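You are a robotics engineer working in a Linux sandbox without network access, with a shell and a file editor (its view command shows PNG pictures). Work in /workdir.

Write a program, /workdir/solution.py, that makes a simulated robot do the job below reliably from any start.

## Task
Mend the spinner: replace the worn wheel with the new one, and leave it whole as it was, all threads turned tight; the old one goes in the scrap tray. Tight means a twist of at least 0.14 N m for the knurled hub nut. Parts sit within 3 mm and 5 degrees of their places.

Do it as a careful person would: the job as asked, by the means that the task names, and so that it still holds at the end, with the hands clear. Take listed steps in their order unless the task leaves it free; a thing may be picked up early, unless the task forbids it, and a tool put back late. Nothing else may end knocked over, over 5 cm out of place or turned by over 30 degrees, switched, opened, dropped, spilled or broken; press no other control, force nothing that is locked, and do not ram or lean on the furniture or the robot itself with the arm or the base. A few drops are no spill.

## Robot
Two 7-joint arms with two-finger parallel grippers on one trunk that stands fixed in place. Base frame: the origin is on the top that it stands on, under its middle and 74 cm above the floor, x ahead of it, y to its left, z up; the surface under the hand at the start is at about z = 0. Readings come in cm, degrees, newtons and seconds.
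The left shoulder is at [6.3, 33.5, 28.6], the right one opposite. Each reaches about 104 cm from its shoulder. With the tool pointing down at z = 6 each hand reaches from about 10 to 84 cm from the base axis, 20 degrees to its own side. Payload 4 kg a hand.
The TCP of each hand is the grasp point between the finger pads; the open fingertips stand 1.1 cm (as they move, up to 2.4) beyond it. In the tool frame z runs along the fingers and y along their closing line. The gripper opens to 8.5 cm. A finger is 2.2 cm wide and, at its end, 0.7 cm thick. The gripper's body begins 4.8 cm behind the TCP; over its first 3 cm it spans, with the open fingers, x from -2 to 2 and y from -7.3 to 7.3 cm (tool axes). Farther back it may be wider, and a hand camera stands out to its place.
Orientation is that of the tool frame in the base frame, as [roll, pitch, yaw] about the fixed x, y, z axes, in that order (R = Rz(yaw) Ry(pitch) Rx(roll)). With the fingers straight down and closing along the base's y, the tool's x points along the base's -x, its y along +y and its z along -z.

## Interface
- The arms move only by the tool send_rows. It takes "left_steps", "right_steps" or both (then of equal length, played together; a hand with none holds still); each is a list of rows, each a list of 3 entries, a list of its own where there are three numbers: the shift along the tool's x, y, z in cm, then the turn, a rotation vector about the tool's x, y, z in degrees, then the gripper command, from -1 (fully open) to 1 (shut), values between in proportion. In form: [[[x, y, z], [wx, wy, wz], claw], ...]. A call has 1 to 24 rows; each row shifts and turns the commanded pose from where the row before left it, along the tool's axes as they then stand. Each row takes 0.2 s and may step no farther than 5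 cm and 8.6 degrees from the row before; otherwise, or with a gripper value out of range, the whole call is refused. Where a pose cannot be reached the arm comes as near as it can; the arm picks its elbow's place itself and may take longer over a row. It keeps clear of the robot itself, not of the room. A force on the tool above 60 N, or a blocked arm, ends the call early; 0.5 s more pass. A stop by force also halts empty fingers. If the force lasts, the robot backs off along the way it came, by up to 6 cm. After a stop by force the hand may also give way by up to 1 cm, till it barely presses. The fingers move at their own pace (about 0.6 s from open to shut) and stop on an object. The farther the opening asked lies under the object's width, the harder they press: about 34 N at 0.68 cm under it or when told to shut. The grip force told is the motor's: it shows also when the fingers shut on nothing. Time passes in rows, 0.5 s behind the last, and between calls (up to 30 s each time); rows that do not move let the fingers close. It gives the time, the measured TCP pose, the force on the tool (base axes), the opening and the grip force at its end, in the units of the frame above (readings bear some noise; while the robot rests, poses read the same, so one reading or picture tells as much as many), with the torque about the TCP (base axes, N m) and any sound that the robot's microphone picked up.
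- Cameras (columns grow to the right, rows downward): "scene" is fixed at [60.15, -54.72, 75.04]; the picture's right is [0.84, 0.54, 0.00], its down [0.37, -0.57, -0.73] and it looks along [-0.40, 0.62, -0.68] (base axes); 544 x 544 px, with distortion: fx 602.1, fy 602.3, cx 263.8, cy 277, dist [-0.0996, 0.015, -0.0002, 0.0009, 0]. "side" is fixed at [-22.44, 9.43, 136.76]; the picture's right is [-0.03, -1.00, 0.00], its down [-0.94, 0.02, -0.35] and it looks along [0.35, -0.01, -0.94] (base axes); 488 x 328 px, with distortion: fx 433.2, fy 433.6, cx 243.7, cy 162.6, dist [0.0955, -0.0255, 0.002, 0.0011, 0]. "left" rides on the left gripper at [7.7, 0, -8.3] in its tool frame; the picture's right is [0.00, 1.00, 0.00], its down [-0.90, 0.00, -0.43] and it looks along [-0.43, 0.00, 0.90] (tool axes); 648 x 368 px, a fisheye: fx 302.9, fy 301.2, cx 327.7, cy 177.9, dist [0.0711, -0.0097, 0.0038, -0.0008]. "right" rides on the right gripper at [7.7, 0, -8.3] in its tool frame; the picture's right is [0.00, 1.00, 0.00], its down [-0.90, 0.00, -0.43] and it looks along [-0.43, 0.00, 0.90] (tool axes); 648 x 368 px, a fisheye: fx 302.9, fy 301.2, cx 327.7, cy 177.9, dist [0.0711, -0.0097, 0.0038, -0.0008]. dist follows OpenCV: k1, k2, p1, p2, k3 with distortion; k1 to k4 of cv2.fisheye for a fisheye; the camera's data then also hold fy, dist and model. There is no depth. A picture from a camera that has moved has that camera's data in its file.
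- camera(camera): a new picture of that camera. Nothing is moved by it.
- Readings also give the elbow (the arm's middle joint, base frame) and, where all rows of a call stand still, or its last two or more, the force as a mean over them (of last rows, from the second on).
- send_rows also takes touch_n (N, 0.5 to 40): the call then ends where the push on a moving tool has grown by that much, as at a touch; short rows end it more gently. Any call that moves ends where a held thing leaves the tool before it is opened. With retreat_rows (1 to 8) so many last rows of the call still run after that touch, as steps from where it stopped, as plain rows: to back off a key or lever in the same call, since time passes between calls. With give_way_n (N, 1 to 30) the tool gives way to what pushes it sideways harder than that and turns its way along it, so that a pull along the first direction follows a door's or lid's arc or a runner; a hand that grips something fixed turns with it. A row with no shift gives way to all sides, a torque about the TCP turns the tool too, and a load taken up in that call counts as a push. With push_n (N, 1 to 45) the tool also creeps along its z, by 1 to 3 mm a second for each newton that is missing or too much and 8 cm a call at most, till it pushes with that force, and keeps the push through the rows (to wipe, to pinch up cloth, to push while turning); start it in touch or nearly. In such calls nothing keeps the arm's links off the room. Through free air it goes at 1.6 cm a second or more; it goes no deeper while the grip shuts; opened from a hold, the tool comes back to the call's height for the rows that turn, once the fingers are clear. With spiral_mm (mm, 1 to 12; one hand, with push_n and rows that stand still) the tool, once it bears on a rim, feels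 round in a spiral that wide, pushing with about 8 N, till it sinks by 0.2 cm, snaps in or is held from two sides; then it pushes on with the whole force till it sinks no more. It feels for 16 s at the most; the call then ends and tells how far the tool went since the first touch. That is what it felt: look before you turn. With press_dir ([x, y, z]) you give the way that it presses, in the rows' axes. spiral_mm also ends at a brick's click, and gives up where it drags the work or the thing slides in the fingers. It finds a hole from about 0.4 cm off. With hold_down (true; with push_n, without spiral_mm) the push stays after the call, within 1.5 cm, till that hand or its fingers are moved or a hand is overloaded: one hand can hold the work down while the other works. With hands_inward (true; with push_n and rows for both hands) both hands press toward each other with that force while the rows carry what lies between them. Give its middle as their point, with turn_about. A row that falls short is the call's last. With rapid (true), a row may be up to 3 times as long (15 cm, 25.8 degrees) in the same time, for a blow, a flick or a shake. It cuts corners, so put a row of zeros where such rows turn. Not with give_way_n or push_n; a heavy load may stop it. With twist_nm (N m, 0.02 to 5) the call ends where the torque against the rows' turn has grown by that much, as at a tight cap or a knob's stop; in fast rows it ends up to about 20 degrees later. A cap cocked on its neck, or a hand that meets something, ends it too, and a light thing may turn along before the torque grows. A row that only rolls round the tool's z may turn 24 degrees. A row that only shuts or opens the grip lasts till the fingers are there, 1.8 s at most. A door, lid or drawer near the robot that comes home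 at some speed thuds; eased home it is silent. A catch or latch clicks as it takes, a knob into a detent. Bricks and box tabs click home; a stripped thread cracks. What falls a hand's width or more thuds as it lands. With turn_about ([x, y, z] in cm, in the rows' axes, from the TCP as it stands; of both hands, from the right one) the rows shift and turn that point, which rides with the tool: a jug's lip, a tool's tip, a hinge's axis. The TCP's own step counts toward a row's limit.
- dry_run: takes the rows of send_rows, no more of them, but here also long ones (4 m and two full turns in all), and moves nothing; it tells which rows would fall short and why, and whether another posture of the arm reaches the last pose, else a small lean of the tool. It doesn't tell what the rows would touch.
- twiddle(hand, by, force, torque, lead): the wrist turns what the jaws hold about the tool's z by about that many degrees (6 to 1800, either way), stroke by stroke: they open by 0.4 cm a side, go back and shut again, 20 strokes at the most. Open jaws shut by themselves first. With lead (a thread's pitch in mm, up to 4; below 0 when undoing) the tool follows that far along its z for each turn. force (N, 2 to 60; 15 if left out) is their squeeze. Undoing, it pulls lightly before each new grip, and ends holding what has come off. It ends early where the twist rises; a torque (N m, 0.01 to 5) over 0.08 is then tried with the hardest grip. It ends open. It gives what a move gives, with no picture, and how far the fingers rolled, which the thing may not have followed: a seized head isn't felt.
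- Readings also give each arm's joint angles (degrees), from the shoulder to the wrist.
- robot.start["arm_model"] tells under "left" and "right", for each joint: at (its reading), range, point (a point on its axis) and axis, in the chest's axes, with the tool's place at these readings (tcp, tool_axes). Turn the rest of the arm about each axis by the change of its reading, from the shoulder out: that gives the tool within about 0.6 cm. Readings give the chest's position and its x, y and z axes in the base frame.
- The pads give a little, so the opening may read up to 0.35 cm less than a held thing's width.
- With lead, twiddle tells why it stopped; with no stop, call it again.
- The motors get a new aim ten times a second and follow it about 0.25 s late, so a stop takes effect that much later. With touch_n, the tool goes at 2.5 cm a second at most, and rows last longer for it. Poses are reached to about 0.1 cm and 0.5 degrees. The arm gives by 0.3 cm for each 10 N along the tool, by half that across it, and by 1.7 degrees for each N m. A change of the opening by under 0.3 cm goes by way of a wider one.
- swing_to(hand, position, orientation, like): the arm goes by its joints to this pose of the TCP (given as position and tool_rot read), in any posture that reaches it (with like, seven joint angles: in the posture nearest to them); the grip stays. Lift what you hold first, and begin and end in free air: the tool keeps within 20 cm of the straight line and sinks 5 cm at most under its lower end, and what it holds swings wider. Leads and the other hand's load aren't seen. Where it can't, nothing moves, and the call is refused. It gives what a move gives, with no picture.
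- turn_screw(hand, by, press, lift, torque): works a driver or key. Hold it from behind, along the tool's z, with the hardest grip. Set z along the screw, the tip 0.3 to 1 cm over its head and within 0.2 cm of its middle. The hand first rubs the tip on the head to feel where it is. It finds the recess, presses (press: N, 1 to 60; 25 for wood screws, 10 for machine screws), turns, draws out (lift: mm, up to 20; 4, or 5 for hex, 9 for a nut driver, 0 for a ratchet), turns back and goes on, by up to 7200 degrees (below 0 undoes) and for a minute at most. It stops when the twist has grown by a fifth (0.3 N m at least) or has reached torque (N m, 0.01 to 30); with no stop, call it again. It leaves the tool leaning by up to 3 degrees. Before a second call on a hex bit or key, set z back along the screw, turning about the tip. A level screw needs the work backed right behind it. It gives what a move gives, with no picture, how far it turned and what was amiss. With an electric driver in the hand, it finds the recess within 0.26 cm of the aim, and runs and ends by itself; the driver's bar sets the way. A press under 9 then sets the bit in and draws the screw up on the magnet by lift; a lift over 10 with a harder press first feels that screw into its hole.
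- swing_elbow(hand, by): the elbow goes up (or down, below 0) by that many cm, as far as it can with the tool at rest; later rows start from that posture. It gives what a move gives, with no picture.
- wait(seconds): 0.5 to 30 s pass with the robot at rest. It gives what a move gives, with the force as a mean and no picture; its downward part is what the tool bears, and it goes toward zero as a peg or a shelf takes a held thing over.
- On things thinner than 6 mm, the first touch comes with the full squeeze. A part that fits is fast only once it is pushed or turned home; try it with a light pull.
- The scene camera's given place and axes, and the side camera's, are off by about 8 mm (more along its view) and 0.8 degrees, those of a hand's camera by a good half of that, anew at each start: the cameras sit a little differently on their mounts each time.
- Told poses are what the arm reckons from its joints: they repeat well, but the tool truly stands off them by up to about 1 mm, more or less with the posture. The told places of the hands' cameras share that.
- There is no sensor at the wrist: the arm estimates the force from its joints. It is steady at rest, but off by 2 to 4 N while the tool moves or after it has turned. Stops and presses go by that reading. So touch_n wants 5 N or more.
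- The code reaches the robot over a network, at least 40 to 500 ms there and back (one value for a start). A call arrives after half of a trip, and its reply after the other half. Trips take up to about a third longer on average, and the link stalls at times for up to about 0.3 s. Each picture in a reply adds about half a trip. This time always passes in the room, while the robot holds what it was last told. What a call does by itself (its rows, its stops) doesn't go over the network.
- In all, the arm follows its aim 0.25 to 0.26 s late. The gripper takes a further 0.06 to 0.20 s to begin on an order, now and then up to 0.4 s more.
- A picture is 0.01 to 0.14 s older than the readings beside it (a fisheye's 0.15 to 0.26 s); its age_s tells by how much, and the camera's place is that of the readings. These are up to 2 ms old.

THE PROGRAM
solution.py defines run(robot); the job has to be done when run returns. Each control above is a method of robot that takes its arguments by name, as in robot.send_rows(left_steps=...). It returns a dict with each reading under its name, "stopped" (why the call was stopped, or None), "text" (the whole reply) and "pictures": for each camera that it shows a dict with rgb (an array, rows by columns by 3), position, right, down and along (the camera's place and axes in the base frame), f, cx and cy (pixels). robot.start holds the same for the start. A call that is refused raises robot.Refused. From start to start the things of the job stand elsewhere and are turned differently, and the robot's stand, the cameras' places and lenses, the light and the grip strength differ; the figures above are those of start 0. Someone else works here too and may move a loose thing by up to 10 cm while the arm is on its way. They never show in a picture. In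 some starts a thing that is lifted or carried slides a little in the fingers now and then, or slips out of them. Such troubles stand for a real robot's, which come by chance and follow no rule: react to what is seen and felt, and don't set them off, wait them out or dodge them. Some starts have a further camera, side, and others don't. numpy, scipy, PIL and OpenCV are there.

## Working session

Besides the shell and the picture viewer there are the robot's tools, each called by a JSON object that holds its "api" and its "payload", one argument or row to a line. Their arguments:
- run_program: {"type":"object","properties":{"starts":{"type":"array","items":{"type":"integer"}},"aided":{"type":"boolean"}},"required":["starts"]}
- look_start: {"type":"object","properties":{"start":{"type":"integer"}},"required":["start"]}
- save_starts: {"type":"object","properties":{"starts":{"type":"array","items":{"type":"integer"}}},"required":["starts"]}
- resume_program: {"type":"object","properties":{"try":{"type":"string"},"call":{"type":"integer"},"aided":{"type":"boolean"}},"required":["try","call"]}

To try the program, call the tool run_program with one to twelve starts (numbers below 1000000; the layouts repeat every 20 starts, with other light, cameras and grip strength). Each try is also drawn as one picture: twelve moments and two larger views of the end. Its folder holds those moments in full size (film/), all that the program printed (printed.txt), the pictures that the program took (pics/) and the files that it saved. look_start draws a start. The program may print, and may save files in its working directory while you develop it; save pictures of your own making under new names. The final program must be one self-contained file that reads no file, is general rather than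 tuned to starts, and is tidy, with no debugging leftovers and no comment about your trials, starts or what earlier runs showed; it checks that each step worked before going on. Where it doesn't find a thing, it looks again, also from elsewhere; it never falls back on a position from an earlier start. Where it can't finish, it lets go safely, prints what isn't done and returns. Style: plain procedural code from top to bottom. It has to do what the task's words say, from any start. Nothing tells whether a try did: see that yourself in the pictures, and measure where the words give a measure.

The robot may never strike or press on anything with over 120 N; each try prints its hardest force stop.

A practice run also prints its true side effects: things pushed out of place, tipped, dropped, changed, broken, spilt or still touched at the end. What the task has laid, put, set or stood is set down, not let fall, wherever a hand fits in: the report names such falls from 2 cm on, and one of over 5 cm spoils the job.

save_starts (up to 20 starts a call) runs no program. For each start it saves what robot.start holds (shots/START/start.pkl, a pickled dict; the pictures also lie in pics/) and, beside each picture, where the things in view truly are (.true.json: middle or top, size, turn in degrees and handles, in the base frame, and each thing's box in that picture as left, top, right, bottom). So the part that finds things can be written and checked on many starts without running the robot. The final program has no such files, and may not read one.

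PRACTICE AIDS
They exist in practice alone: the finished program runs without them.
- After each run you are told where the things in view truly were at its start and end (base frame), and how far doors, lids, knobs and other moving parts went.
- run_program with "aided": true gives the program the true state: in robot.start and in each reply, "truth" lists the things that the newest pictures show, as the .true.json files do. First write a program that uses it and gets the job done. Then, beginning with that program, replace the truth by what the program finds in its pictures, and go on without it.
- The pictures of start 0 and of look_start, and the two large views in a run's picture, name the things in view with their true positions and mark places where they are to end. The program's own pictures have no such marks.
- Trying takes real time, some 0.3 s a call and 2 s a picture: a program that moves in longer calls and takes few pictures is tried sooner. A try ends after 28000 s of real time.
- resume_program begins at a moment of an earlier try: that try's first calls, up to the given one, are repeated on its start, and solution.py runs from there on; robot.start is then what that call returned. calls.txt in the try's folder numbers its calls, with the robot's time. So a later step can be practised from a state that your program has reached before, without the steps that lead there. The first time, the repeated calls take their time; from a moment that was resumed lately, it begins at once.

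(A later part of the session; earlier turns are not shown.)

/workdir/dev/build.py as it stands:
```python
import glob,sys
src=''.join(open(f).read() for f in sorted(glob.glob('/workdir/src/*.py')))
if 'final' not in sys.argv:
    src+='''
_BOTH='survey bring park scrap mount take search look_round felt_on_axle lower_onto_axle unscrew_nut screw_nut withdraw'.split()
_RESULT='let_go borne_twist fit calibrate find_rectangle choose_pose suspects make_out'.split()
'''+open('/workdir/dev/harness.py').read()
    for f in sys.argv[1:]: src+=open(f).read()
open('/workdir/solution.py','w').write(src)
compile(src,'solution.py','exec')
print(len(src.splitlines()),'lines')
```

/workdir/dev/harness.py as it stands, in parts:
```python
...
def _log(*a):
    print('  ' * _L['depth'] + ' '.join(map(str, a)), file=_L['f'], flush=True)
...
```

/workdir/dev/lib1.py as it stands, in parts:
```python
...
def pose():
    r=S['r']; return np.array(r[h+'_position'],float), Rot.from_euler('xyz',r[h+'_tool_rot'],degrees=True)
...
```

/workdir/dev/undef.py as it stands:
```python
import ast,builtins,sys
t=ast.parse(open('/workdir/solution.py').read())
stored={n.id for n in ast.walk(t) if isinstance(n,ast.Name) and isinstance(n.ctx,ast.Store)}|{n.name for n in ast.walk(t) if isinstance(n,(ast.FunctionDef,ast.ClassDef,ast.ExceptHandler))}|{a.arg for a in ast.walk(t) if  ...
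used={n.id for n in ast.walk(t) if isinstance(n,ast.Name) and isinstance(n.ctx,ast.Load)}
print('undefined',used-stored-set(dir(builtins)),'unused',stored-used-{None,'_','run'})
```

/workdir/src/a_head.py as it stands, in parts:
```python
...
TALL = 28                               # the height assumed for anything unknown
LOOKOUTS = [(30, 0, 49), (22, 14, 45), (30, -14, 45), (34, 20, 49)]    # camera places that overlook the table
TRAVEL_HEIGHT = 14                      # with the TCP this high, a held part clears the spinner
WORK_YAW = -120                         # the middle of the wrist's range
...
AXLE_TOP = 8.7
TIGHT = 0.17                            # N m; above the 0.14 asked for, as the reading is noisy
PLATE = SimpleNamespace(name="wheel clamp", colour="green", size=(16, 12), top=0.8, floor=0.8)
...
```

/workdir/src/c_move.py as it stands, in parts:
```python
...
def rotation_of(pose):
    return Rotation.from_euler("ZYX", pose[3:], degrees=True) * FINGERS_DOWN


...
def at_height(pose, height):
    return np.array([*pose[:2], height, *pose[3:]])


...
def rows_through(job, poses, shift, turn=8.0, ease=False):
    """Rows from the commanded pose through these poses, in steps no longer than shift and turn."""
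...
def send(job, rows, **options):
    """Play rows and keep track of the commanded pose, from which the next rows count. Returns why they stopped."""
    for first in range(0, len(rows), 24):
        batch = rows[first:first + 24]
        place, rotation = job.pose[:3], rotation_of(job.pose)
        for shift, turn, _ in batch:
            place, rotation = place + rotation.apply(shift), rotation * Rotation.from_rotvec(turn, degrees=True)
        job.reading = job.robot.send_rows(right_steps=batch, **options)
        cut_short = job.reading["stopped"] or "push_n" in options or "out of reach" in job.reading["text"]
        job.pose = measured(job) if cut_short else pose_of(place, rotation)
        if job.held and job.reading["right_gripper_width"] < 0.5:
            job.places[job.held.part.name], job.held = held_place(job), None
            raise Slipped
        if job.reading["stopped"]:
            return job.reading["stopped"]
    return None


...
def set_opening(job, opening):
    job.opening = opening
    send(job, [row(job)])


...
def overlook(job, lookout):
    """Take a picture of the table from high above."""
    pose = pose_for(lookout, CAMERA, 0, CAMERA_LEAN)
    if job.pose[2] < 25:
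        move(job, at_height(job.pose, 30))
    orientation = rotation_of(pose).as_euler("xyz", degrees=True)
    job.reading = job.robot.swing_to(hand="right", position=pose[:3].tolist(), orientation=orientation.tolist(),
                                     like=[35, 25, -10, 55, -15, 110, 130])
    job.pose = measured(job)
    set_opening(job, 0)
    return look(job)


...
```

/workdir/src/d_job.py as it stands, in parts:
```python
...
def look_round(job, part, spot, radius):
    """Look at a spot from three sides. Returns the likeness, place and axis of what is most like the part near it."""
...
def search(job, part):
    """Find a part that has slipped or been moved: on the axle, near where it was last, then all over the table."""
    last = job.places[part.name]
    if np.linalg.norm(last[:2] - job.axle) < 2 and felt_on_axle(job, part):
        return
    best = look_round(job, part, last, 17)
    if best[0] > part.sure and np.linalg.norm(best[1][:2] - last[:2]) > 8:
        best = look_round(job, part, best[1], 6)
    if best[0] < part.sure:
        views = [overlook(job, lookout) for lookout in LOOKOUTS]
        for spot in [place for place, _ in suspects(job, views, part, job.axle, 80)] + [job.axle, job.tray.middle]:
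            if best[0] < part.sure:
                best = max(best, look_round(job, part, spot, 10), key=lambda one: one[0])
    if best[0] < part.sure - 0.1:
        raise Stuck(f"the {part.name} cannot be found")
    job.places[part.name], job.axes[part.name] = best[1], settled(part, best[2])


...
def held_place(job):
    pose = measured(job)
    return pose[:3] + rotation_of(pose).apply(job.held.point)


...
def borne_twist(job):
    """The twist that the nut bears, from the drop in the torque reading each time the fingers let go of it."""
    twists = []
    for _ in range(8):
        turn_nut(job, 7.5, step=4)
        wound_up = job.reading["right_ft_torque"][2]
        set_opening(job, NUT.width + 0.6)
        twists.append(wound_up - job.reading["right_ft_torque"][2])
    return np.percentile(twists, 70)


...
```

{"api": "run_program", "payload": {
  "starts": [2,5,6,7,9,11,18,19],
  "aided": true
}}

```text
start 2: the program ran to its end; ended at 555 s after 245 calls; force stops 0; side effects: none; picture: runs/018_start2/film.png
truly, at the start (base frame, cm): new wheel middle [22.1, 25.8, 1.0], turned -63.0 degrees; hub cap middle [22.0, 12.0, 8.0], turned -90.0 degrees; worn wheel middle [22.0, 12.0, 5.8], turned -90.0 degrees; scrap tray top [27.0, -15.0, 0.4], turned -90.0 degrees; leaflet middle [55.4, 19.5, 13.3], turned -86.0 degrees; scrap tray middle [27.0, -15.0, 1.3], turned -90.0 degrees
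truly, at the end (base frame, cm): new wheel middle [22.0, 12.0, 5.8], turned -63.0 degrees; hub cap middle [22.0, 12.0, 8.0], turned -90.0 degrees; worn wheel middle [27.1, -14.9, 1.4], turned -119.0 degrees; scrap tray top [27.0, -15.0, 0.4], turned -90.0 degrees; scrap tray middle [27.0, -15.0, 1.3], turned -90.0 degrees; leaflet middle [55.4, 19.5, 13.3], turned -86.0 degrees
The spinner is mended and the worn wheel lies in the scrap tray.
sim 554.7 real 540 calls 245

start 5: the program ran to its end; ended at 302 s after 151 calls; force stops 0; side effects: none; picture: runs/018_start5/film.png
truly, at the start (base frame, cm): new wheel middle [15.0, 12.4, 1.0], turned -134.0 degrees; hub cap middle [27.0, 12.0, 8.0], turned -90.0 degrees; worn wheel middle [27.0, 12.0, 5.8], turned -90.0 degrees; scrap tray top [32.0, -15.0, 0.4], turned -90.0 degrees; leaflet middle [54.2, 21.1, 13.3], turned -93.0 degrees; scrap tray middle [32.0, -15.0, 1.3], turned -90.0 degrees
truly, at the end (base frame, cm): new wheel middle [8.7, 14.7, 1.0], turned -84.0 degrees; brass axle bush middle [31.0, 23.1, 0.9], turned -86.0 degrees; knurled hub nut middle [25.0, 23.0, 0.5], turned -42.0 degrees; hub cap middle [24.0, 1.1, 1.1], turned -92.0 degrees; worn wheel middle [32.1, -14.9, 1.4], turned -120.0 degrees; scrap tray top [32.0, -15.0, 0.4], turned -90.0 degrees; scrap tray middle [32.0, -15.0, 1.3], turned -90.0 degrees
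Stopped: it found no way there; nothing moved.
Not done: fit the new wheel, fit the bush, screw on the hub nut, fit the hub cap.
sim 302.1 real 268 calls 151

start 6: the program ran to its end; ended at 495 s after 239 calls; force stops 0; side effects: none; picture: runs/018_start6/film.png
truly, at the start (base frame, cm): new wheel middle [24.0, 22.1, 1.0], turned -63.0 degrees; hub cap middle [22.0, 2.0, 8.0], turned -90.0 degrees; worn wheel middle [22.0, 2.0, 5.8], turned -90.0 degrees; scrap tray top [27.0, -25.0, 0.4], turned -90.0 degrees; leaflet middle [55.6, -9.6, 13.3], turned -88.0 degrees; scrap tray middle [27.0, -25.0, 1.3], turned -90.0 degrees
truly, at the end (base frame, cm): new wheel middle [22.0, 2.0, 5.8], turned -64.0 degrees; hub cap middle [22.0, 2.0, 8.0], turned -90.0 degrees; worn wheel middle [27.1, -24.7, 1.4], turned -119.0 degrees; scrap tray top [27.0, -25.0, 0.4], turned -90.0 degrees; leaflet middle [55.6, -9.6, 13.3], turned -88.0 degrees
The spinner is mended and the worn wheel lies in the scrap tray.
sim 494.7 real 488 calls 239

start 7: the program ran to its end; ended at 613 s after 280 calls; force stops 0; side effects: none; picture: runs/018_start7/film.png
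truly, at the start (base frame, cm): new wheel middle [26.6, -0.6, 1.0], turned -144.0 degrees; hub cap middle [27.0, 12.0, 8.0], turned -90.0 degrees; worn wheel middle [27.0, 12.0, 5.8], turned -90.0 degrees; scrap tray top [32.0, -15.0, 0.4], turned -90.0 degrees; scrap tray middle [32.0, -15.0, 1.3], turned -90.0 degrees; leaflet middle [53.9, 12.3, 13.3], turned -103.0 degrees
truly, at the end (base frame, cm): new wheel middle [27.0, 12.0, 5.8], turned 160.0 degrees; hub cap middle [27.0, 12.0, 8.0], turned -89.0 degrees; worn wheel middle [32.1, -14.8, 1.4], turned -119.0 degrees; scrap tray top [32.0, -15.0, 0.4], turned -90.0 degrees; leaflet middle [53.9, 12.3, 13.3], turned -103.0 degrees; scrap tray middle [32.0, -15.0, 1.3], turned -90.0 degrees
The spinner is mended and the worn wheel lies in the scrap tray.
sim 612.1 real 566 calls 280

start 9: the program ran to its end; ended at 535 s after 255 calls; force stops 0; side effects: none; picture: runs/018_start9/film.png
truly, at the start (base frame, cm): new wheel middle [11.1, 21.4, 1.0], turned 59.0 degrees; hub cap middle [17.0, 7.0, 8.0], turned -90.0 degrees; worn wheel middle [17.0, 7.0, 5.8], turned -90.0 degrees; scrap tray top [22.0, -20.0, 0.4], turned -90.0 degrees; leaflet middle [45.3, 18.9, 13.3], turned -79.0 degrees; scrap tray middle [22.0, -20.0, 1.3], turned -90.0 degrees
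truly, at the end (base frame, cm): new wheel middle [17.0, 7.0, 5.8], turned 45.0 degrees; hub cap middle [17.0, 7.0, 8.0], turned -90.0 degrees; worn wheel middle [21.9, -20.0, 1.4], turned -120.0 degrees; scrap tray top [22.0, -20.0, 0.4], turned -90.0 degrees; leaflet middle [45.3, 18.9, 13.3], turned -79.0 degrees; scrap tray middle [22.0, -20.0, 1.3], turned -90.0 degrees
The spinner is mended and the worn wheel lies in the scrap tray.
sim 534.3 real 499 calls 255

start 11: the program ran to its end; ended at 514 s after 242 calls; force stops 0; side effects: none; picture: runs/018_start11/film.png
truly, at the start (base frame, cm): new wheel middle [15.7, 16.6, 1.0], turned -105.0 degrees; hub cap middle [17.0, 2.0, 8.0], turned -90.0 degrees; worn wheel middle [17.0, 2.0, 5.8], turned -90.0 degrees; scrap tray top [22.0, -25.0, 0.4], turned -90.0 degrees; leaflet middle [41.7, 4.3, 13.3], turned -89.0 degrees; scrap tray middle [22.0, -25.0, 1.3], turned -90.0 degrees
truly, at the end (base frame, cm): new wheel middle [17.0, 2.0, 5.8], turned -120.0 degrees; hub cap middle [17.0, 2.0, 8.0], turned -90.0 degrees; worn wheel middle [22.1, -24.7, 1.4], turned -149.0 degrees; scrap tray top [22.0, -25.0, 0.4], turned -90.0 degrees; leaflet middle [41.7, 4.3, 13.3], turned -89.0 degrees
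The spinner is mended and the worn wheel lies in the scrap tray.
sim 513.5 real 498 calls 242

start 18: the program ran to its end; ended at 553 s after 245 calls; force stops 0; side effects: none; picture: runs/018_start18/film.png
truly, at the start (base frame, cm): new wheel middle [20.6, 32.2, 1.0], turned -35.0 degrees; hub cap middle [27.0, 17.0, 8.0], turned -90.0 degrees; worn wheel middle [27.0, 17.0, 5.8], turned -90.0 degrees; scrap tray top [32.0, -10.0, 0.4], turned -90.0 degrees; scrap tray middle [32.0, -10.0, 1.3], turned -90.0 degrees; leaflet middle [58.3, 24.8, 13.3], turned -91.0 degrees
truly, at the end (base frame, cm): new wheel middle [27.0, 17.0, 5.8], turned -35.0 degrees; hub cap middle [27.0, 17.0, 8.0], turned -90.0 degrees; worn wheel middle [32.0, -10.0, 1.4], turned -149.0 degrees; scrap tray top [32.0, -10.0, 0.4], turned -90.0 degrees; scrap tray middle [32.0, -10.0, 1.3], turned -90.0 degrees
The spinner is mended and the worn wheel lies in the scrap tray.
sim 552.2 real 544 calls 245

start 19: the program ran to its end; ended at 561 s after 242 calls; force stops 0; side effects: none; picture: runs/018_start19/film.png
truly, at the start (base frame, cm): new wheel middle [32.2, 23.3, 1.0], turned 136.0 degrees; hub cap middle [22.0, 2.0, 8.0], turned -90.0 degrees; worn wheel middle [22.0, 2.0, 5.8], turned -90.0 degrees; scrap tray top [27.0, -25.0, 0.4], turned -90.0 degrees; leaflet middle [49.9, 7.8, 13.3], turned -89.0 degrees; scrap tray middle [27.0, -25.0, 1.3], turned -90.0 degrees
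truly, at the end (base frame, cm): new wheel middle [22.0, 2.0, 5.8], turned 61.0 degrees; hub cap middle [22.0, 2.0, 8.0], turned -90.0 degrees; worn wheel middle [27.2, -24.8, 1.4], turned -119.0 degrees; scrap tray top [27.0, -25.0, 0.4], turned -90.0 degrees; leaflet middle [49.9, 7.8, 13.3], turned -89.0 degrees
The spinner is mended and the worn wheel lies in the scrap tray.
sim 560.8 real 511 calls 242
```

```bash
cd /workdir; cat > dev/ev <<'E'
#!/usr/bin/env python3
# event summary: only what departs from the plain path
import sys,re,glob
import numpy as np
for pat in sys.argv[1:]:
  for d in sorted(glob.glob(f'/workdir/runs/{pat}*' if 'start' not in pat else f'/workdir/runs/{pat}'),key=lambda d:int(d.split('start')[1])):
    out=[];cur=''
    for l in open(d+'/log.txt'):
        l=l.strip();m=re.match(r'>(\w+) (.*)\[call (\d+)\]',l);c=re.match(r'#(\d+)',l)
        if c: n=c.group(1)
        if m and m.group(1)=='bring': cur=m.group(2).strip();takes=0;shown=False;continue
        e=None
        if m and m.group(1)=='take':
            takes+=1
            if takes>1: e='take@'+m.group(3)
        elif m and m.group(1) in('search','look_round'): e=m.group(1)[:4]+'@'+m.group(3)
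        elif m and m.group(1)=='park' and 'park' not in cur: e='park@'+m.group(3)
        elif l.startswith('<look_round'): e=re.sub(r'\s+',' ',l.split('=')[1])
        elif 'held thing left' in l: e='DROP@'+n
        elif 'REFUSED' in l: e='REFUSED@'+n
        elif 'INJECT' in l: e=l+'@'+n
        elif 'thud' in l or 'crack' in l: e=('thud@' if 'thud' in l else 'CRACK@')+n
        elif 'spiral_mm' in l: e='spiral@'+n
        elif l.startswith('<borne'): e='tw'+l.split('=')[1].strip()[:4]
        elif l.startswith('INHAND'):
            v=np.array(re.search(r'\[(.*)\]',l).group(1).split(),float);t=int(l.split()[-1])
            if np.linalg.norm(v)>0.27 or 2<t<178: e=f'{l.split()[1][:3]}{v.round(1).tolist()}t{t}@{n}'.replace(' ','')
        if e:
            if cur and not shown: out.append('\n   ['+cur+']');shown=True
            out.append(e)
    print('==',d.split('/')[-1],' '.join(out))
E
dev/ev 018; tail -42 runs/018_start5/log.txt | cut -c1-210 | sed -E 's/ +/ /g'
```

```text
== 018_start2 
   [new wheel mount] spiral@129 
   [bush mount] spiral@147 
   [hub nut mount] tw0.18
== 018_start5 
   [new wheel mount] DROP@125 sear@126 look@128  (0 [26.72 11.96 12.58] [0. 0. 1.]) REFUSED@148
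== 018_start6 
   [hub nut mount] tw0.26
== 018_start7 
   [new wheel mount] sear@122 look@122  (1.000 [34.83 -0.97 1.16] [0. 0. 1.]) look@131  (0.958 [34.77 -0.97 1.18] [0. 0. 1.]) take@141 park@148 take@157 
   [bush mount] spiral@183 
   [hub nut mount] tw0.36
== 018_start9 
   [new wheel mount] park@124 take@132 
   [bush mount] spiral@158 
   [hub nut mount] tw0.27
== 018_start11 
   [hub nut mount] tw0.22
== 018_start18 
   [bush mount] spiral@144 
   [hub nut mount] tw0.27
== 018_start19 
   [bush mount] spiral@144 
   [hub nut mount] tw0.21
 #123 rows8 {'touch_n': 5.5} t250 [ 14.86 12.36 2.25 -120.2 0.1 -0. ] F [0.7, -0.1, 1.2] Tz 0.09 w 6.85 g 0 j7 -6.6 ez 59 
 #124 rows1 t252 [ 14.89 12.41 2.34 -120.2 0.1 -0. ] F [-1.3, -0.2, 1.9] Tz 0.09 w 5.52 g 41 j7 -6.5 ez 59 
 <take = True
 >mount new wheel [call 124]
 #125 rows11 t254 [ 26.75 12. 13.92 -120.1 -0. -0.2 ] F [0.4, -1.5, 1.5] Tz -0.02 w 0.0 g 33 j7 3.7 ez 63 stopped in row 9 (right hand): the held thing left the tool; the commanded pose is now
 SLIPPED in mount
 #126 rows4 t256 [ 26.72 11.96 14.08 -120.1 0. -0.1 ] F [-0.1, -0.1, 2.0] Tz -0.05 w 0.0 g 34 j7 3.6 ez 63 
 >search new wheel [call 126]
 >felt_on_axle new wheel [call 126]
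 #127 rows4 t257 [ 26.9 11.94 14.07 -120.1 0. -0.1 ] F [1.1, -0.1, 1.0] Tz 0.05 w 2.48 g 0 j7 3.8 ez 63 
 #128 rows18 {'touch_n': 5.5} t261 [ 26.92 11.94 8.62 -120.1 0. -0.1 ] F [-0.4, 0.2, 1.7] Tz -0.02 w 2.48 g 0 j7 4.7 ez 61 
 <felt_on_axle = False
 >look_round new wheel [26.72 11.96 12.58] 17 [call 128]
 #129 dry_run6 ok
 <choose_pose <27> 8.500 new wheel <lambda> = [ 24.99 12.96 14. -30. 0. 0. ]
 #130 rows18 t265 [ 25.04 12.99 13.93 -29.9 0. 0.1 ] F [-3.5, -1.7, 1.0] Tz 0.02 w 8.53 g 0 j7 76.5 ez 63 
 #131 camera {'camera': 'right'} new [8.7, 14.7, 1.0] y-84 t180 | bush [31.0, 23.1, 0.9] y-86 t0 | nut [25.0, 23.0, 0.5] y-42 t0 | cap [24.0, 1.1, 1.1] y-92 t0 | worn [32.1, -14.9, 1.4] y-120 t0 | tray [32
 #132 dry_run6 ok
 <choose_pose <27> 8.500 new wheel <lambda> = [ 27.72 13.69 14. -120. 0. 0. ]
 #133 rows17 t270 [ 27.78 13.68 13.97 -119.8 0. -0.2 ] F [-1.2, 0.2, 0.4] Tz -0.01 w 8.53 g 0 j7 3.9 ez 62 
 #134 camera {'camera': 'right'} new [8.7, 14.7, 1.0] y-84 t180 | bush [31.0, 23.1, 0.9] y-86 t0 | nut [25.0, 23.0, 0.5] y-42 t0 | cap [24.0, 1.1, 1.1] y-92 t0 | worn [32.1, -14.9, 1.4] y-120 t0 | tray [32
 #135 dry_run6 ok
 <choose_pose <27> 8.500 new wheel <lambda> = [ 28.45 10.96 14. -210. 0. 0. ]
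 #136 rows17 t274 [ 28.45 10.97 13.99 -210.3 0. 0. ] F [-0.3, -1.3, 0.4] Tz -0.04 w 8.53 g 0 j7 -70.7 ez 62 
 #137 camera {'camera': 'right'} new [8.7, 14.7, 1.0] y-84 t180 | bush [31.0, 23.1, 0.9] y-86 t0 | nut [25.0, 23.0, 0.5] y-42 t0 | cap [24.0, 1.1, 1.1] y-92 t0 | worn [32.1, -14.9, 1.4] y-120 t0 | tray [32
 <suspects ( ) new wheel [26.72 11.96 12.58] 17 = ()
 <look_round = (0 [26.72 11.96 12.58] [0. 0. 1.])
 #138 rows8 t281 [ 28.47 10.95 29.99 -210.3 0. -0.1 ] F [0.3, -2.2, -2.1] Tz 0.04 w 8.53 g 0 j7 -77.1 ez 65 
 #139 swing_to {'hand': 'right'} t292 [33.49 -0.01 38.25 -0.1 25.1 -0.2 ] F [-5.2, -1.0, -1.9] Tz 0.0 w 8.53 g 0 j7 132.8 ez 65 
 #140 rows1 t294 [33.5 -0.01 38.24 -0.1 25. -0.2 ] F [-4.9, -1.0, -1.8] Tz -0.02 w 0.0 g 31 j7 132.8 ez 65 
 #141 camera {'camera': 'right'} new [8.7, 14.7, 1.0] y-84 t180 | bush [31.0, 23.1, 0.9] y-86 t0 | nut [25.0, 23.0, 0.5] y-42 t0 | cap [24.0, 1.1, 1.1] y-92 t0 | worn [32.1, -14.9, 1.4] y-120 t0 | tray [32.0
 #142 swing_to {'hand': 'right'} t296 [25.44 14.02 34.18 0. 24.8 0. ] F [-4.4, -3.0, -1.1] Tz -0.19 w 0.0 g 31 j7 116.4 ez 62 
 #143 rows1 t296 [25.48 13.98 34.19 0. 24.8 0.1 ] F [-4.5, -3.3, -0.3] Tz -0.23 w 0.0 g 31 j7 116.5 ez 62 
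 #144 camera {'camera': 'right'} new [8.7, 14.7, 1.0] y-84 t180 | bush [31.0, 23.1, 0.9] y-86 t0 | nut [25.0, 23.0, 0.5] y-42 t0 | cap [24.0, 1.1, 1.1] y-92 t0 | worn [32.1, -14.9, 1.4] y-120 t0 | tray [32.0
 #145 swing_to {'hand': 'right'} t299 [ 33.49 -14.05 34.2 -0.2 24.9 0.1 ] F [-3.7, -0.4, -1.2] Tz 0.09 w 0.0 g 30 j7 147.8 ez 68 
 #146 rows1 t300 [ 33.5 -14. 34.18 -0.2 24.9 -0. ] F [-3.9, -1.4, -0.7] Tz 0.01 w 0.0 g 31 j7 147.7 ez 68 
 #147 camera {'camera': 'right'} new [8.7, 14.7, 1.0] y-84 t180 | bush [31.0, 23.1, 0.9] y-86 t0 | nut [25.0, 23.0, 0.5] y-42 t0 | cap [24.0, 1.1, 1.1] y-92 t0 | worn [32.1, -14.9, 1.4] y-120 t0 | tray [32.0
 #148 swing_to REFUSED it found no way there; nothing moved
>withdraw [call 148]
 #149 rows1 t301 [ 33.49 -14.01 34.23 -0.2 24.9 -0. ] F [-4.4, -0.6, -0.2] Tz 0.04 w 1.2 g 0 j7 147.7 ez 68 
 #150 rows1 t302 [ 33.49 -14.01 34.22 -0.2 24.9 -0. ] F [-3.7, -0.6, 0.7] Tz 0.04 w 1.2 g 0 j7 147.7 ez 68 
#151 camera {'camera': 'right'} new [8.7, 14.7, 1.0] y-84 t180 | bush [31.0, 23.1, 0.9] y-86 t0 | nut [25.0, 23.0, 0.5] y-42 t0 | cap [24.0, 1.1, 1.1] y-92 t0 | worn [32.1, -14.9, 1.4] y-120 t0 | tray [32.0, -1
```

```bash
cd /workdir && for s in 2 6 7 9 11 18 19; do echo -n "s$s: "; grep -B16 "<borne_twist" runs/018_start$s/log.txt | grep Tz | sed -E 's/.*Tz ([-0-9.]+) w ([0-9.]+) g ([0-9]+).*/\1 \3/' | paste - - | awk '{printf "%.2f(%d) ",$1-$3,$2}'; echo; done; for s in 2 7 9 18 19; do grep -B2 -A3 spiral_mm runs/018_start$s/log.txt | grep -v -E "camera|INHAND|<lower" | sed -E 's/ +/ /g; s/ Tz.* ez [0-9]+//' | cut -c1-260; echo; done
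```

```text
s2: 0.19(34) -0.06(34) 0.34(34) 0.17(34) 0.14(34) 0.11(34) 0.37(34) 0.17(34) 
s6: 0.14(39) 0.01(39) 0.31(39) 0.24(39) 0.17(38) 0.05(38) 0.44(39) 0.27(39) 
s7: 0.11(41) 0.41(40) 0.47(41) 0.19(41) 0.06(41) 0.32(41) 0.37(41) 0.20(41) 
s9: 0.00(40) 0.15(40) 0.46(39) 0.28(40) 0.17(40) 0.12(39) 0.49(39) 0.27(40) 
s11: 0.22(37) 0.12(37) 0.20(37) 0.29(37) 0.20(37) 0.10(37) 0.23(37) 0.34(36) 
s18: 0.16(38) 0.07(38) 0.28(37) 0.29(37) 0.12(38) 0.03(38) 0.53(38) 0.23(38) 
s19: 0.19(37) 0.08(37) 0.45(37) 0.21(36) 0.22(37) 0.07(37) 0.22(37) 0.21(37) 
 #127 rows23 {'touch_n': 5.5} t290 [ 22.05 12.07 7.8 -119.9 0. -0.2 ] F [-1.7, -0.4, -1.1] TOUCH 
 #128 rows4 {'touch_n': 5.5} t292 [ 22.08 12.07 7.85 -119.9 0.1 -0.2 ] F [-2.8, -0.4, 1.3] TOUCH 
 #129 rows2 {'push_n': 8, 'spiral_mm': 4} t294 [ 21.93 12.04 7.07 -119.8 0.3 0.3 ] F [-1.2, -1.1, 1.0] stopped in row 2 (right hand): it sank and bears again, or is held from two sides; the commanded pose is now the measured one {'the right tool went since the
 #130 rows2 {'touch_n': 5.5} t296 [ 21.93 12.05 7.06 -119.8 0.3 0.3 ] F [-0.5, -1.4, 4.3] 
 #131 rows3 {'push_n': 8} t297 [ 21.93 12.05 7.06 -119.8 0.2 0.2 ] F [-1.0, -2.6, 8.4] 
--
 #145 rows19 {'touch_n': 5.5} t320 [ 21.96 12.02 11.18 -120.2 0.1 0.1 ] F [-0.1, -1.0, 1.8] TOUCH 
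 #146 rows9 {'touch_n': 5.5} t321 [ 21.96 12.03 11.18 -120.2 0.1 0.1 ] F [0.1, -0.3, 0.2] TOUCH 
 #147 rows2 {'push_n': 8, 'spiral_mm': 4} t326 [ 21.98 12.03 9.36 -120.3 -0.2 -0.1 ] F [0.0, -1.6, 0.1] stopped in row 2 (right hand): it sank and bears again, or is held from two sides; the commanded pose is now the measured one {'the right tool went since th
 #148 rows2 {'touch_n': 5.5} t327 [ 21.97 12.04 9.36 -120.3 -0.2 -0.1 ] F [-0.1, -0.3, 0.5] TOUCH 
 #149 rows3 {'push_n': 8} t328 [ 21.97 12.04 9.36 -120.3 -0.1 -0.1 ] F [-1.2, -2.4, 7.9] 

 #181 rows19 {'touch_n': 5.5} t382 [ 27.16 11.97 12.27 -120. -0.1 0.2 ] F [0.4, 0.9, 2.6] TOUCH 
 #182 rows13 {'touch_n': 5.5} t384 [ 27.18 11.99 12.27 -120. 0. 0.2 ] F [0.2, -1.4, -0.3] TOUCH 
 #183 rows2 {'push_n': 8, 'spiral_mm': 4} t390 [ 27.01 11.93 9.36 -120.3 0.9 0.6 ] F [1.2, -0.4, -0.2] stopped in row 2 (right hand): it sank and bears again, or is held from two sides; the commanded pose is now the measured one {'the right tool went since the
 #184 rows2 {'touch_n': 5.5} t392 [ 27.01 11.95 9.36 -120.3 0.9 0.6 ] F [-0.2, -0.6, 0.6] TOUCH 
 #185 rows3 {'push_n': 8} t393 [ 27. 11.95 9.35 -120.3 1.1 0.5 ] F [-1.0, -2.9, 7.5] 

 #156 rows19 {'touch_n': 5.5} t310 [ 16.96 7.09 11.19 -119.7 0.1 -0.1 ] F [1.2, 0.4, -0.4] TOUCH {'head pan, tilt': [8.3, 59.7]}
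 #157 rows9 {'touch_n': 5.5} t311 [ 16.98 7.1 11.16 -119.7 0.1 0. ] F [-0.3, -0.5, -0.4] TOUCH {'head pan, tilt': [8.3, 59.7]}
 #158 rows2 {'push_n': 8, 'spiral_mm': 4} t318 [ 17.01 6.98 9.38 -120.3 0.9 -0.6 ] F [-0.6, -0.2, 1.2] stopped in row 2 (right hand): it sank and bears again, or is held from two sides; the commanded pose is now the measured one {'the right tool went since the
 #159 rows2 {'touch_n': 5.5} t320 [ 17.02 6.98 9.38 -120.3 0.9 -0.6 ] F [-0.3, 0.2, 0.3] TOUCH {'head pan, tilt': [8.3, 59.7]}
 #160 rows3 {'push_n': 8} t321 [ 17.02 7. 9.37 -120.3 0.9 -0.5 ] F [-0.9, -2.0, 8.8] {'head pan, tilt': [8.3, 59.7]}

 #142 rows19 {'touch_n': 5.5} t306 [ 26.92 17.03 11.28 -120.2 -0.1 0. ] F [-0.3, 0.7, 1.4] TOUCH 
 #143 rows9 {'touch_n': 5.5} t308 [ 26.93 17.03 11.28 -120.2 -0.1 0. ] F [-0.3, -0.8, -0.4] TOUCH 
 #144 rows2 {'push_n': 8, 'spiral_mm': 4} t313 [ 26.95 16.98 9.46 -119.9 0.7 -0.1 ] F [-0.8, -2.2, -0.5] stopped in row 2 (right hand): it sank and bears again, or is held from two sides; the commanded pose is now the measured one {'the right tool went since t
 #145 rows2 {'touch_n': 5.5} t314 [ 26.96 17. 9.46 -119.9 0.8 -0.1 ] F [0.3, -0.1, 1.4] TOUCH 
 #146 rows3 {'push_n': 8} t315 [ 26.97 17.01 9.46 -119.9 0.8 -0.1 ] F [-1.0, -2.6, 8.4] 

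 #142 rows19 {'touch_n': 5.5} t319 [ 21.97 2.01 11.21 -119.9 0.3 0. ] F [1.4, -1.5, 0.7] TOUCH 
 #143 rows9 {'touch_n': 5.5} t320 [ 21.96 2.01 11.21 -119.9 0.3 -0.1 ] F [-0.5, -0.4, 0.0] TOUCH 
 #144 rows2 {'push_n': 8, 'spiral_mm': 4} t326 [ 22.02 1.91 9.39 -120.5 0.7 -0.2 ] F [-3.7, 1.0, 0.6] stopped in row 2 (right hand): it sank and bears again, or is held from two sides; the commanded pose is now the measured one {'the right tool went since the 
 #145 rows2 {'touch_n': 5.5} t327 [ 22.02 1.91 9.39 -120.5 0.7 -0.2 ] F [-0.5, -0.1, -0.3] TOUCH 
 #146 rows3 {'push_n': 8} t329 [ 22.02 1.92 9.38 -120.5 0.7 -0.1 ] F [-1.2, -2.6, 8.7] 
```

```bash
cd /workdir && python - <<'E'
def edit(p,*pairs):
    s=open(p).read()
    for a,b in pairs:
        assert s.count(a)==1,(a,s.count(a)); s=s.replace(a,b)
    open(p,'w').write(s)
open('dev/ed.py','w').write('''def edit(p,*pairs):
    p='/workdir/'+p; s=open(p).read()
    for a,b in pairs:
        assert s.count(a)==1,(a,s.count(a)); s=s.replace(a,b)
    open(p,'w').write(s)
def between(p,a,b,new):
    p='/workdir/'+p; s=open(p).read(); i=s.index(a); j=s.index(b,i+1) if b else len(s)
    open(p,'w').write(s[:i]+new+s[j:])
''')
edit('src/d_job.py',
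('''    """The twist that the nut bears, from the drop in the torque reading each time the fingers let go of it."""
''','''    """The most twist that the nut bears, from the drop in the torque each time the fingers let go of it.

    The twist rises and falls every 30 degrees as the fingers slip over the knurls; two such rounds are averaged.
    """
'''),
("return np.percentile(twists, 70)","return np.reshape(twists, (2, 4)).mean(0).max()"),
("np.linalg.norm(last[:2] - job.axle) < 2 and felt_on_axle","np.linalg.norm(last[:2] - job.axle) < 10 and felt_on_axle"),
("best = look_round(job, part, last, 17)","best = look_round(job, part, last, 22)"))
edit('src/a_head.py',("TIGHT = 0.17 ","TIGHT = 0.2  "),("(22, 14, 45), (30, -14, 45), (34, 20, 49)]","(34, 20, 49), (22, 14, 45), (30, -14, 45)]"))
edit('src/c_move.py',
("""        place, rotation = job.pose[:3], rotation_of(job.pose)
""","""        place, rotation = job.pose[:3], rotation_of(job.pose)
        last_held = held_place(job) if job.held else None
"""),
("job.places[job.held.part.name], job.held = held_place(job), None","job.places[job.held.part.name], job.held = (last_held + held_place(job)) / 2, None"),
("""    job.reading = job.robot.swing_to(hand="right", position=pose[:3].tolist(), orientation=orientation.tolist(),
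                                     like=[35, 25, -10, 55, -15, 110, 130])
""","""    try:
        job.reading = job.robot.swing_to(hand="right", position=pose[:3].tolist(), orientation=orientation.tolist(),
                                         like=[35, 25, -10, 55, -15, 110, 130])
    except job.robot.Refused:
        send(job, rows_through(job, [pose], 4.0, ease=True))
"""))
E
cat > dev/inject.py <<'E'

# ---- practice drops of my own
_travel = travel
_rng = [None, 0]
def travel(job, goal):
    if _rng[0] is None: _rng[0] = np.random.default_rng(int(_time.time() * 1000) % 2**31)
    r = _rng[0]
    if job.held and _rng[1] < 4 and abs(job.pose[4]) < 20 and abs(goal[4]) < 20 and not job.held.lacking and r.random() < 0.45:
        _rng[1] += 1
        mid = at_height(job.pose + r.uniform(0.0, 1.0) * (goal - job.pose), 14)
        mid[3] = WORK_YAW; mid[4] = r.uniform(-45, 45)
        _travel(job, mid)
        _log('INJECT')
        job.robot.send_rows(right_steps=[[[0, 0, 0], [0, 0, 0], -1]] * 3)
        set_opening(job, 0)
    _travel(job, goal)
E
python dev/build.py dev/inject.py; python dev/undef.py
```

```text
1069 lines
undefined set() unused {'__init__', '_resume', '__getattr__'}
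```

{"api": "run_program", "payload": {
  "starts": [10,12,13,14,15,17,23,25],
  "aided": true
}}

```text
start 10: the program ran to its end; ended at 375 s after 205 calls; force stops 0; side effects: none; picture: runs/019_start10/film.png
truly, at the start (base frame, cm): new wheel middle [31.4, 28.3, 1.0], turned -15.0 degrees; hub cap middle [27.0, 7.0, 8.0], turned -90.0 degrees; worn wheel middle [27.0, 7.0, 5.8], turned -90.0 degrees; scrap tray top [32.0, -20.0, 0.4], turned -90.0 degrees; leaflet middle [54.3, 14.0, 13.3], turned -87.0 degrees; scrap tray middle [32.0, -20.0, 1.3], turned -90.0 degrees
truly, at the end (base frame, cm): new wheel middle [31.4, 28.3, 1.0], turned -15.0 degrees; brass axle bush middle [23.3, -0.4, 1.0], turned -85.0 degrees; knurled hub nut middle [25.0, 18.1, 0.5], turned -43.0 degrees; hub cap middle [17.1, 12.0, 1.1], turned -120.0 degrees; worn wheel middle [27.0, 7.0, 5.8], turned -90.0 degrees; scrap tray top [32.0, -20.0, 0.4], turned -90.0 degrees; scrap tray middle [32.0, -20.0, 1.3], turned -90.0 degrees; leaflet middle [54.3, 14.0, 13.3], turned -87.0 degrees
Stopped: the bush could not be brought to its place.
Not done: take off the bush, scrap the worn wheel, fit the new wheel, fit the bush, screw on the hub nut, fit the hub cap.
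sim 374.8 real 388 calls 205

start 12: the program ran to its end; ended at 356 s after 157 calls; force stops 0; side effects: wr cap is still touched; picture: runs/019_start12/film.png
truly, at the start (base frame, cm): new wheel middle [24.7, 22.8, 1.0], turned -77.0 degrees; hub cap middle [22.0, 2.0, 8.0], turned -90.0 degrees; worn wheel middle [22.0, 2.0, 5.8], turned -90.0 degrees; scrap tray top [27.0, -25.0, 0.4], turned -90.0 degrees; leaflet middle [49.0, -10.6, 13.3], turned -93.0 degrees; scrap tray middle [27.0, -25.0, 1.3], turned -90.0 degrees
truly, at the end (base frame, cm): new wheel middle [24.7, 22.8, 1.0], turned -77.0 degrees; brass axle bush middle [22.0, 2.0, 6.7], turned -90.0 degrees; knurled hub nut middle [22.0, 2.0, 8.1], turned -90.0 degrees; hub cap middle [9.0, 28.0, 1.8], turned -89.0 degrees; worn wheel middle [22.0, 2.0, 5.8], turned -90.0 degrees; scrap tray top [27.0, -25.0, 0.4], turned -90.0 degrees; leaflet middle [49.0, -10.6, 13.3], turned -93.0 degrees; scrap tray middle [27.0, -25.0, 1.3], turned -90.0 degrees
Stopped: the hub cap could not be brought to its place.
Not done: take off the hub cap, take off the hub nut, take off the bush, scrap the worn wheel, fit the new wheel, fit the bush, screw on the hub nut, fit the hub cap.
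sim 356.0 real 480 calls 157

start 13: the program ran to its end; ended at 1267 s after 470 calls; force stops 0; side effects: wr cap on the floor; picture: runs/019_start13/film.png
truly, at the start (base frame, cm): new wheel middle [20.2, 19.1, 1.0], turned -129.0 degrees; hub cap middle [27.0, 7.0, 8.0], turned -90.0 degrees; worn wheel middle [27.0, 7.0, 5.8], turned -90.0 degrees; scrap tray top [32.0, -20.0, 0.4], turned -90.0 degrees; leaflet middle [51.8, 8.8, 13.3], turned -86.0 degrees; scrap tray middle [32.0, -20.0, 1.3], turned -90.0 degrees
truly, at the end (base frame, cm): new wheel middle [20.2, 19.1, 1.0], turned -129.0 degrees; brass axle bush middle [27.0, 7.0, 6.7], turned -90.0 degrees; knurled hub nut middle [27.0, 7.0, 8.1], turned -90.0 degrees; hub cap middle [-80.8, -10.5, -72.2], turned -3.0 degrees; worn wheel middle [27.0, 7.0, 5.8], turned -90.0 degrees; scrap tray top [32.0, -20.0, 0.4], turned -90.0 degrees; scrap tray middle [32.0, -20.0, 1.3], turned -90.0 degrees; leaflet middle [60.4, 7.1, 13.3], turned -89.0 degrees
Stopped: the hub cap cannot be found.
Not done: take off the hub cap, take off the hub nut, take off the bush, scrap the worn wheel, fit the new wheel, fit the bush, screw on the hub nut, fit the hub cap.
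sim 1267.1 real 1643 calls 470

start 14: the program ran to its end; ended at 337 s after 179 calls; force stops 0; side effects: none; picture: runs/019_start14/film.png
truly, at the start (base frame, cm): new wheel middle [13.3, 23.9, 1.0], turned 47.0 degrees; hub cap middle [22.0, 2.0, 8.0], turned -90.0 degrees; worn wheel middle [22.0, 2.0, 5.8], turned -90.0 degrees; scrap tray top [27.0, -25.0, 0.4], turned -90.0 degrees; leaflet middle [48.5, 7.6, 13.3], turned -98.0 degrees; scrap tray middle [27.0, -25.0, 1.3], turned -90.0 degrees
truly, at the end (base frame, cm): new wheel middle [13.3, 23.9, 1.0], turned 47.0 degrees; brass axle bush middle [17.7, 12.6, 1.0], turned -30.0 degrees; knurled hub nut middle [24.1, 13.0, 0.5], turned 149.0 degrees; hub cap middle [19.0, -9.0, 1.1], turned -89.0 degrees; worn wheel middle [22.0, 2.0, 5.8], turned -90.0 degrees; scrap tray top [27.0, -25.0, 0.4], turned -90.0 degrees; leaflet middle [48.5, 7.6, 13.3], turned -98.0 degrees; scrap tray middle [27.0, -25.0, 1.3], turned -90.0 degrees
Stopped: no hand pose in reach serves for the bush.
Not done: take off the bush, scrap the worn wheel, fit the new wheel, fit the bush, screw on the hub nut, fit the hub cap.
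sim 336.4 real 352 calls 179

start 15: the program ran to its end; ended at 180 s after 85 calls; force stops 0; side effects: none; picture: runs/019_start15/film.png
truly, at the start (base frame, cm): new wheel middle [18.4, 16.8, 1.0], turned 38.0 degrees; hub cap middle [27.0, 7.0, 8.0], turned -90.0 degrees; worn wheel middle [27.0, 7.0, 5.8], turned -90.0 degrees; scrap tray top [32.0, -20.0, 0.4], turned -90.0 degrees; leaflet middle [57.9, 3.6, 13.3], turned -90.0 degrees; scrap tray middle [32.0, -20.0, 1.3], turned -90.0 degrees
truly, at the end (base frame, cm): new wheel middle [18.4, 16.8, 1.0], turned 38.0 degrees; brass axle bush middle [27.0, 7.0, 6.7], turned -90.0 degrees; knurled hub nut middle [27.0, 7.0, 8.1], turned -90.0 degrees; hub cap middle [24.1, -3.9, 1.1], turned 168.0 degrees; worn wheel middle [27.0, 7.0, 5.8], turned -90.0 degrees; scrap tray top [32.0, -20.0, 0.4], turned -90.0 degrees; scrap tray middle [32.0, -20.0, 1.3], turned -90.0 degrees; leaflet middle [57.9, 3.6, 13.3], turned -90.0 degrees
Stopped: the hand did not get where it was sent (out of reach).
Not done: take off the hub nut, take off the bush, scrap the worn wheel, fit the new wheel, fit the bush, screw on the hub nut, fit the hub cap.
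sim 179.6 real 229 calls 85

start 17: the program ran to its end; ended at 726 s after 424 calls; force stops 0; side effects: none; picture: runs/019_start17/film.png
truly, at the start (base frame, cm): new wheel middle [26.0, 14.7, 1.0], turned -32.0 degrees; hub cap middle [27.0, 2.0, 8.0], turned -90.0 degrees; worn wheel middle [27.0, 2.0, 5.8], turned -90.0 degrees; scrap tray top [32.0, -25.0, 0.4], turned -90.0 degrees; scrap tray middle [32.0, -25.0, 1.3], turned -90.0 degrees; leaflet middle [57.3, 14.4, 13.3], turned -80.0 degrees
truly, at the end (base frame, cm): new wheel middle [27.0, 2.0, 5.8], turned -60.0 degrees; brass axle bush middle [24.0, 15.0, 1.0], turned -15.0 degrees; knurled hub nut middle [33.3, 19.2, 0.5], turned -47.0 degrees; hub cap middle [17.1, 11.1, 1.1], turned -15.0 degrees; worn wheel middle [32.1, -24.5, 1.4], turned -179.0 degrees; scrap tray top [32.0, -25.0, 0.4], turned -90.0 degrees; leaflet middle [57.3, 14.4, 13.3], turned -80.0 degrees
Stopped: the bush could not be brought to its place.
Not done: fit the bush, screw on the hub nut, fit the hub cap.
sim 725.6 real 817 calls 424

start 23: the program ran to its end; ended at 285 s after 163 calls; force stops 0; side effects: none; picture: runs/019_start23/film.png
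truly, at the start (base frame, cm): new wheel middle [28.5, 22.3, 1.0], turned -83.0 degrees; hub cap middle [22.0, 2.0, 8.0], turned -90.0 degrees; worn wheel middle [22.0, 2.0, 5.8], turned -90.0 degrees; scrap tray top [27.0, -25.0, 0.4], turned -90.0 degrees; leaflet middle [49.4, -3.2, 13.3], turned -105.0 degrees; scrap tray middle [27.0, -25.0, 1.3], turned -90.0 degrees
truly, at the end (base frame, cm): new wheel middle [28.5, 22.3, 1.0], turned -83.0 degrees; brass axle bush middle [22.0, 2.0, 6.7], turned -90.0 degrees; knurled hub nut middle [22.0, 2.0, 8.1], turned -90.0 degrees; hub cap middle [13.0, 14.2, 1.1], turned 135.0 degrees; worn wheel middle [22.0, 2.0, 5.8], turned -90.0 degrees; scrap tray top [27.0, -25.0, 0.4], turned -90.0 degrees; leaflet middle [49.4, -3.2, 13.3], turned -105.0 degrees
Stopped: there is no room to set the hub cap down.
Not done: take off the hub cap, take off the hub nut, take off the bush, scrap the worn wheel, fit the new wheel, fit the bush, screw on the hub nut, fit the hub cap.
sim 284.6 real 366 calls 163

start 25: the program ran to its end; ended at 247 s after 111 calls; force stops 0; side effects: none; picture: runs/019_start25/film.png
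truly, at the start (base frame, cm): new wheel middle [15.0, 12.5, 1.0], turned -134.0 degrees; hub cap middle [27.0, 12.0, 8.0], turned -90.0 degrees; worn wheel middle [27.0, 12.0, 5.8], turned -90.0 degrees; scrap tray top [32.0, -15.0, 0.4], turned -90.0 degrees; leaflet middle [54.2, 21.2, 13.3], turned -93.0 degrees; scrap tray middle [32.0, -15.0, 1.3], turned -90.0 degrees
truly, at the end (base frame, cm): new wheel middle [15.0, 12.5, 1.0], turned -134.0 degrees; brass axle bush middle [23.0, 23.0, 0.9], turned -89.0 degrees; knurled hub nut middle [22.0, 1.0, 0.5], turned -42.0 degrees; hub cap middle [29.9, 23.0, 1.1], turned -90.0 degrees; worn wheel middle [27.0, 12.0, 5.8], turned -88.0 degrees; scrap tray top [32.0, -15.0, 0.4], turned -90.0 degrees; leaflet middle [54.2, 21.2, 13.3], turned -93.0 degrees; scrap tray middle [32.0, -15.0, 1.3], turned -90.0 degrees
Stopped: the hand did not get where it was sent (out of reach).
Not done: scrap the worn wheel, fit the new wheel, fit the bush, screw on the hub nut, fit the hub cap.
sim 246.4 real 260 calls 111
```

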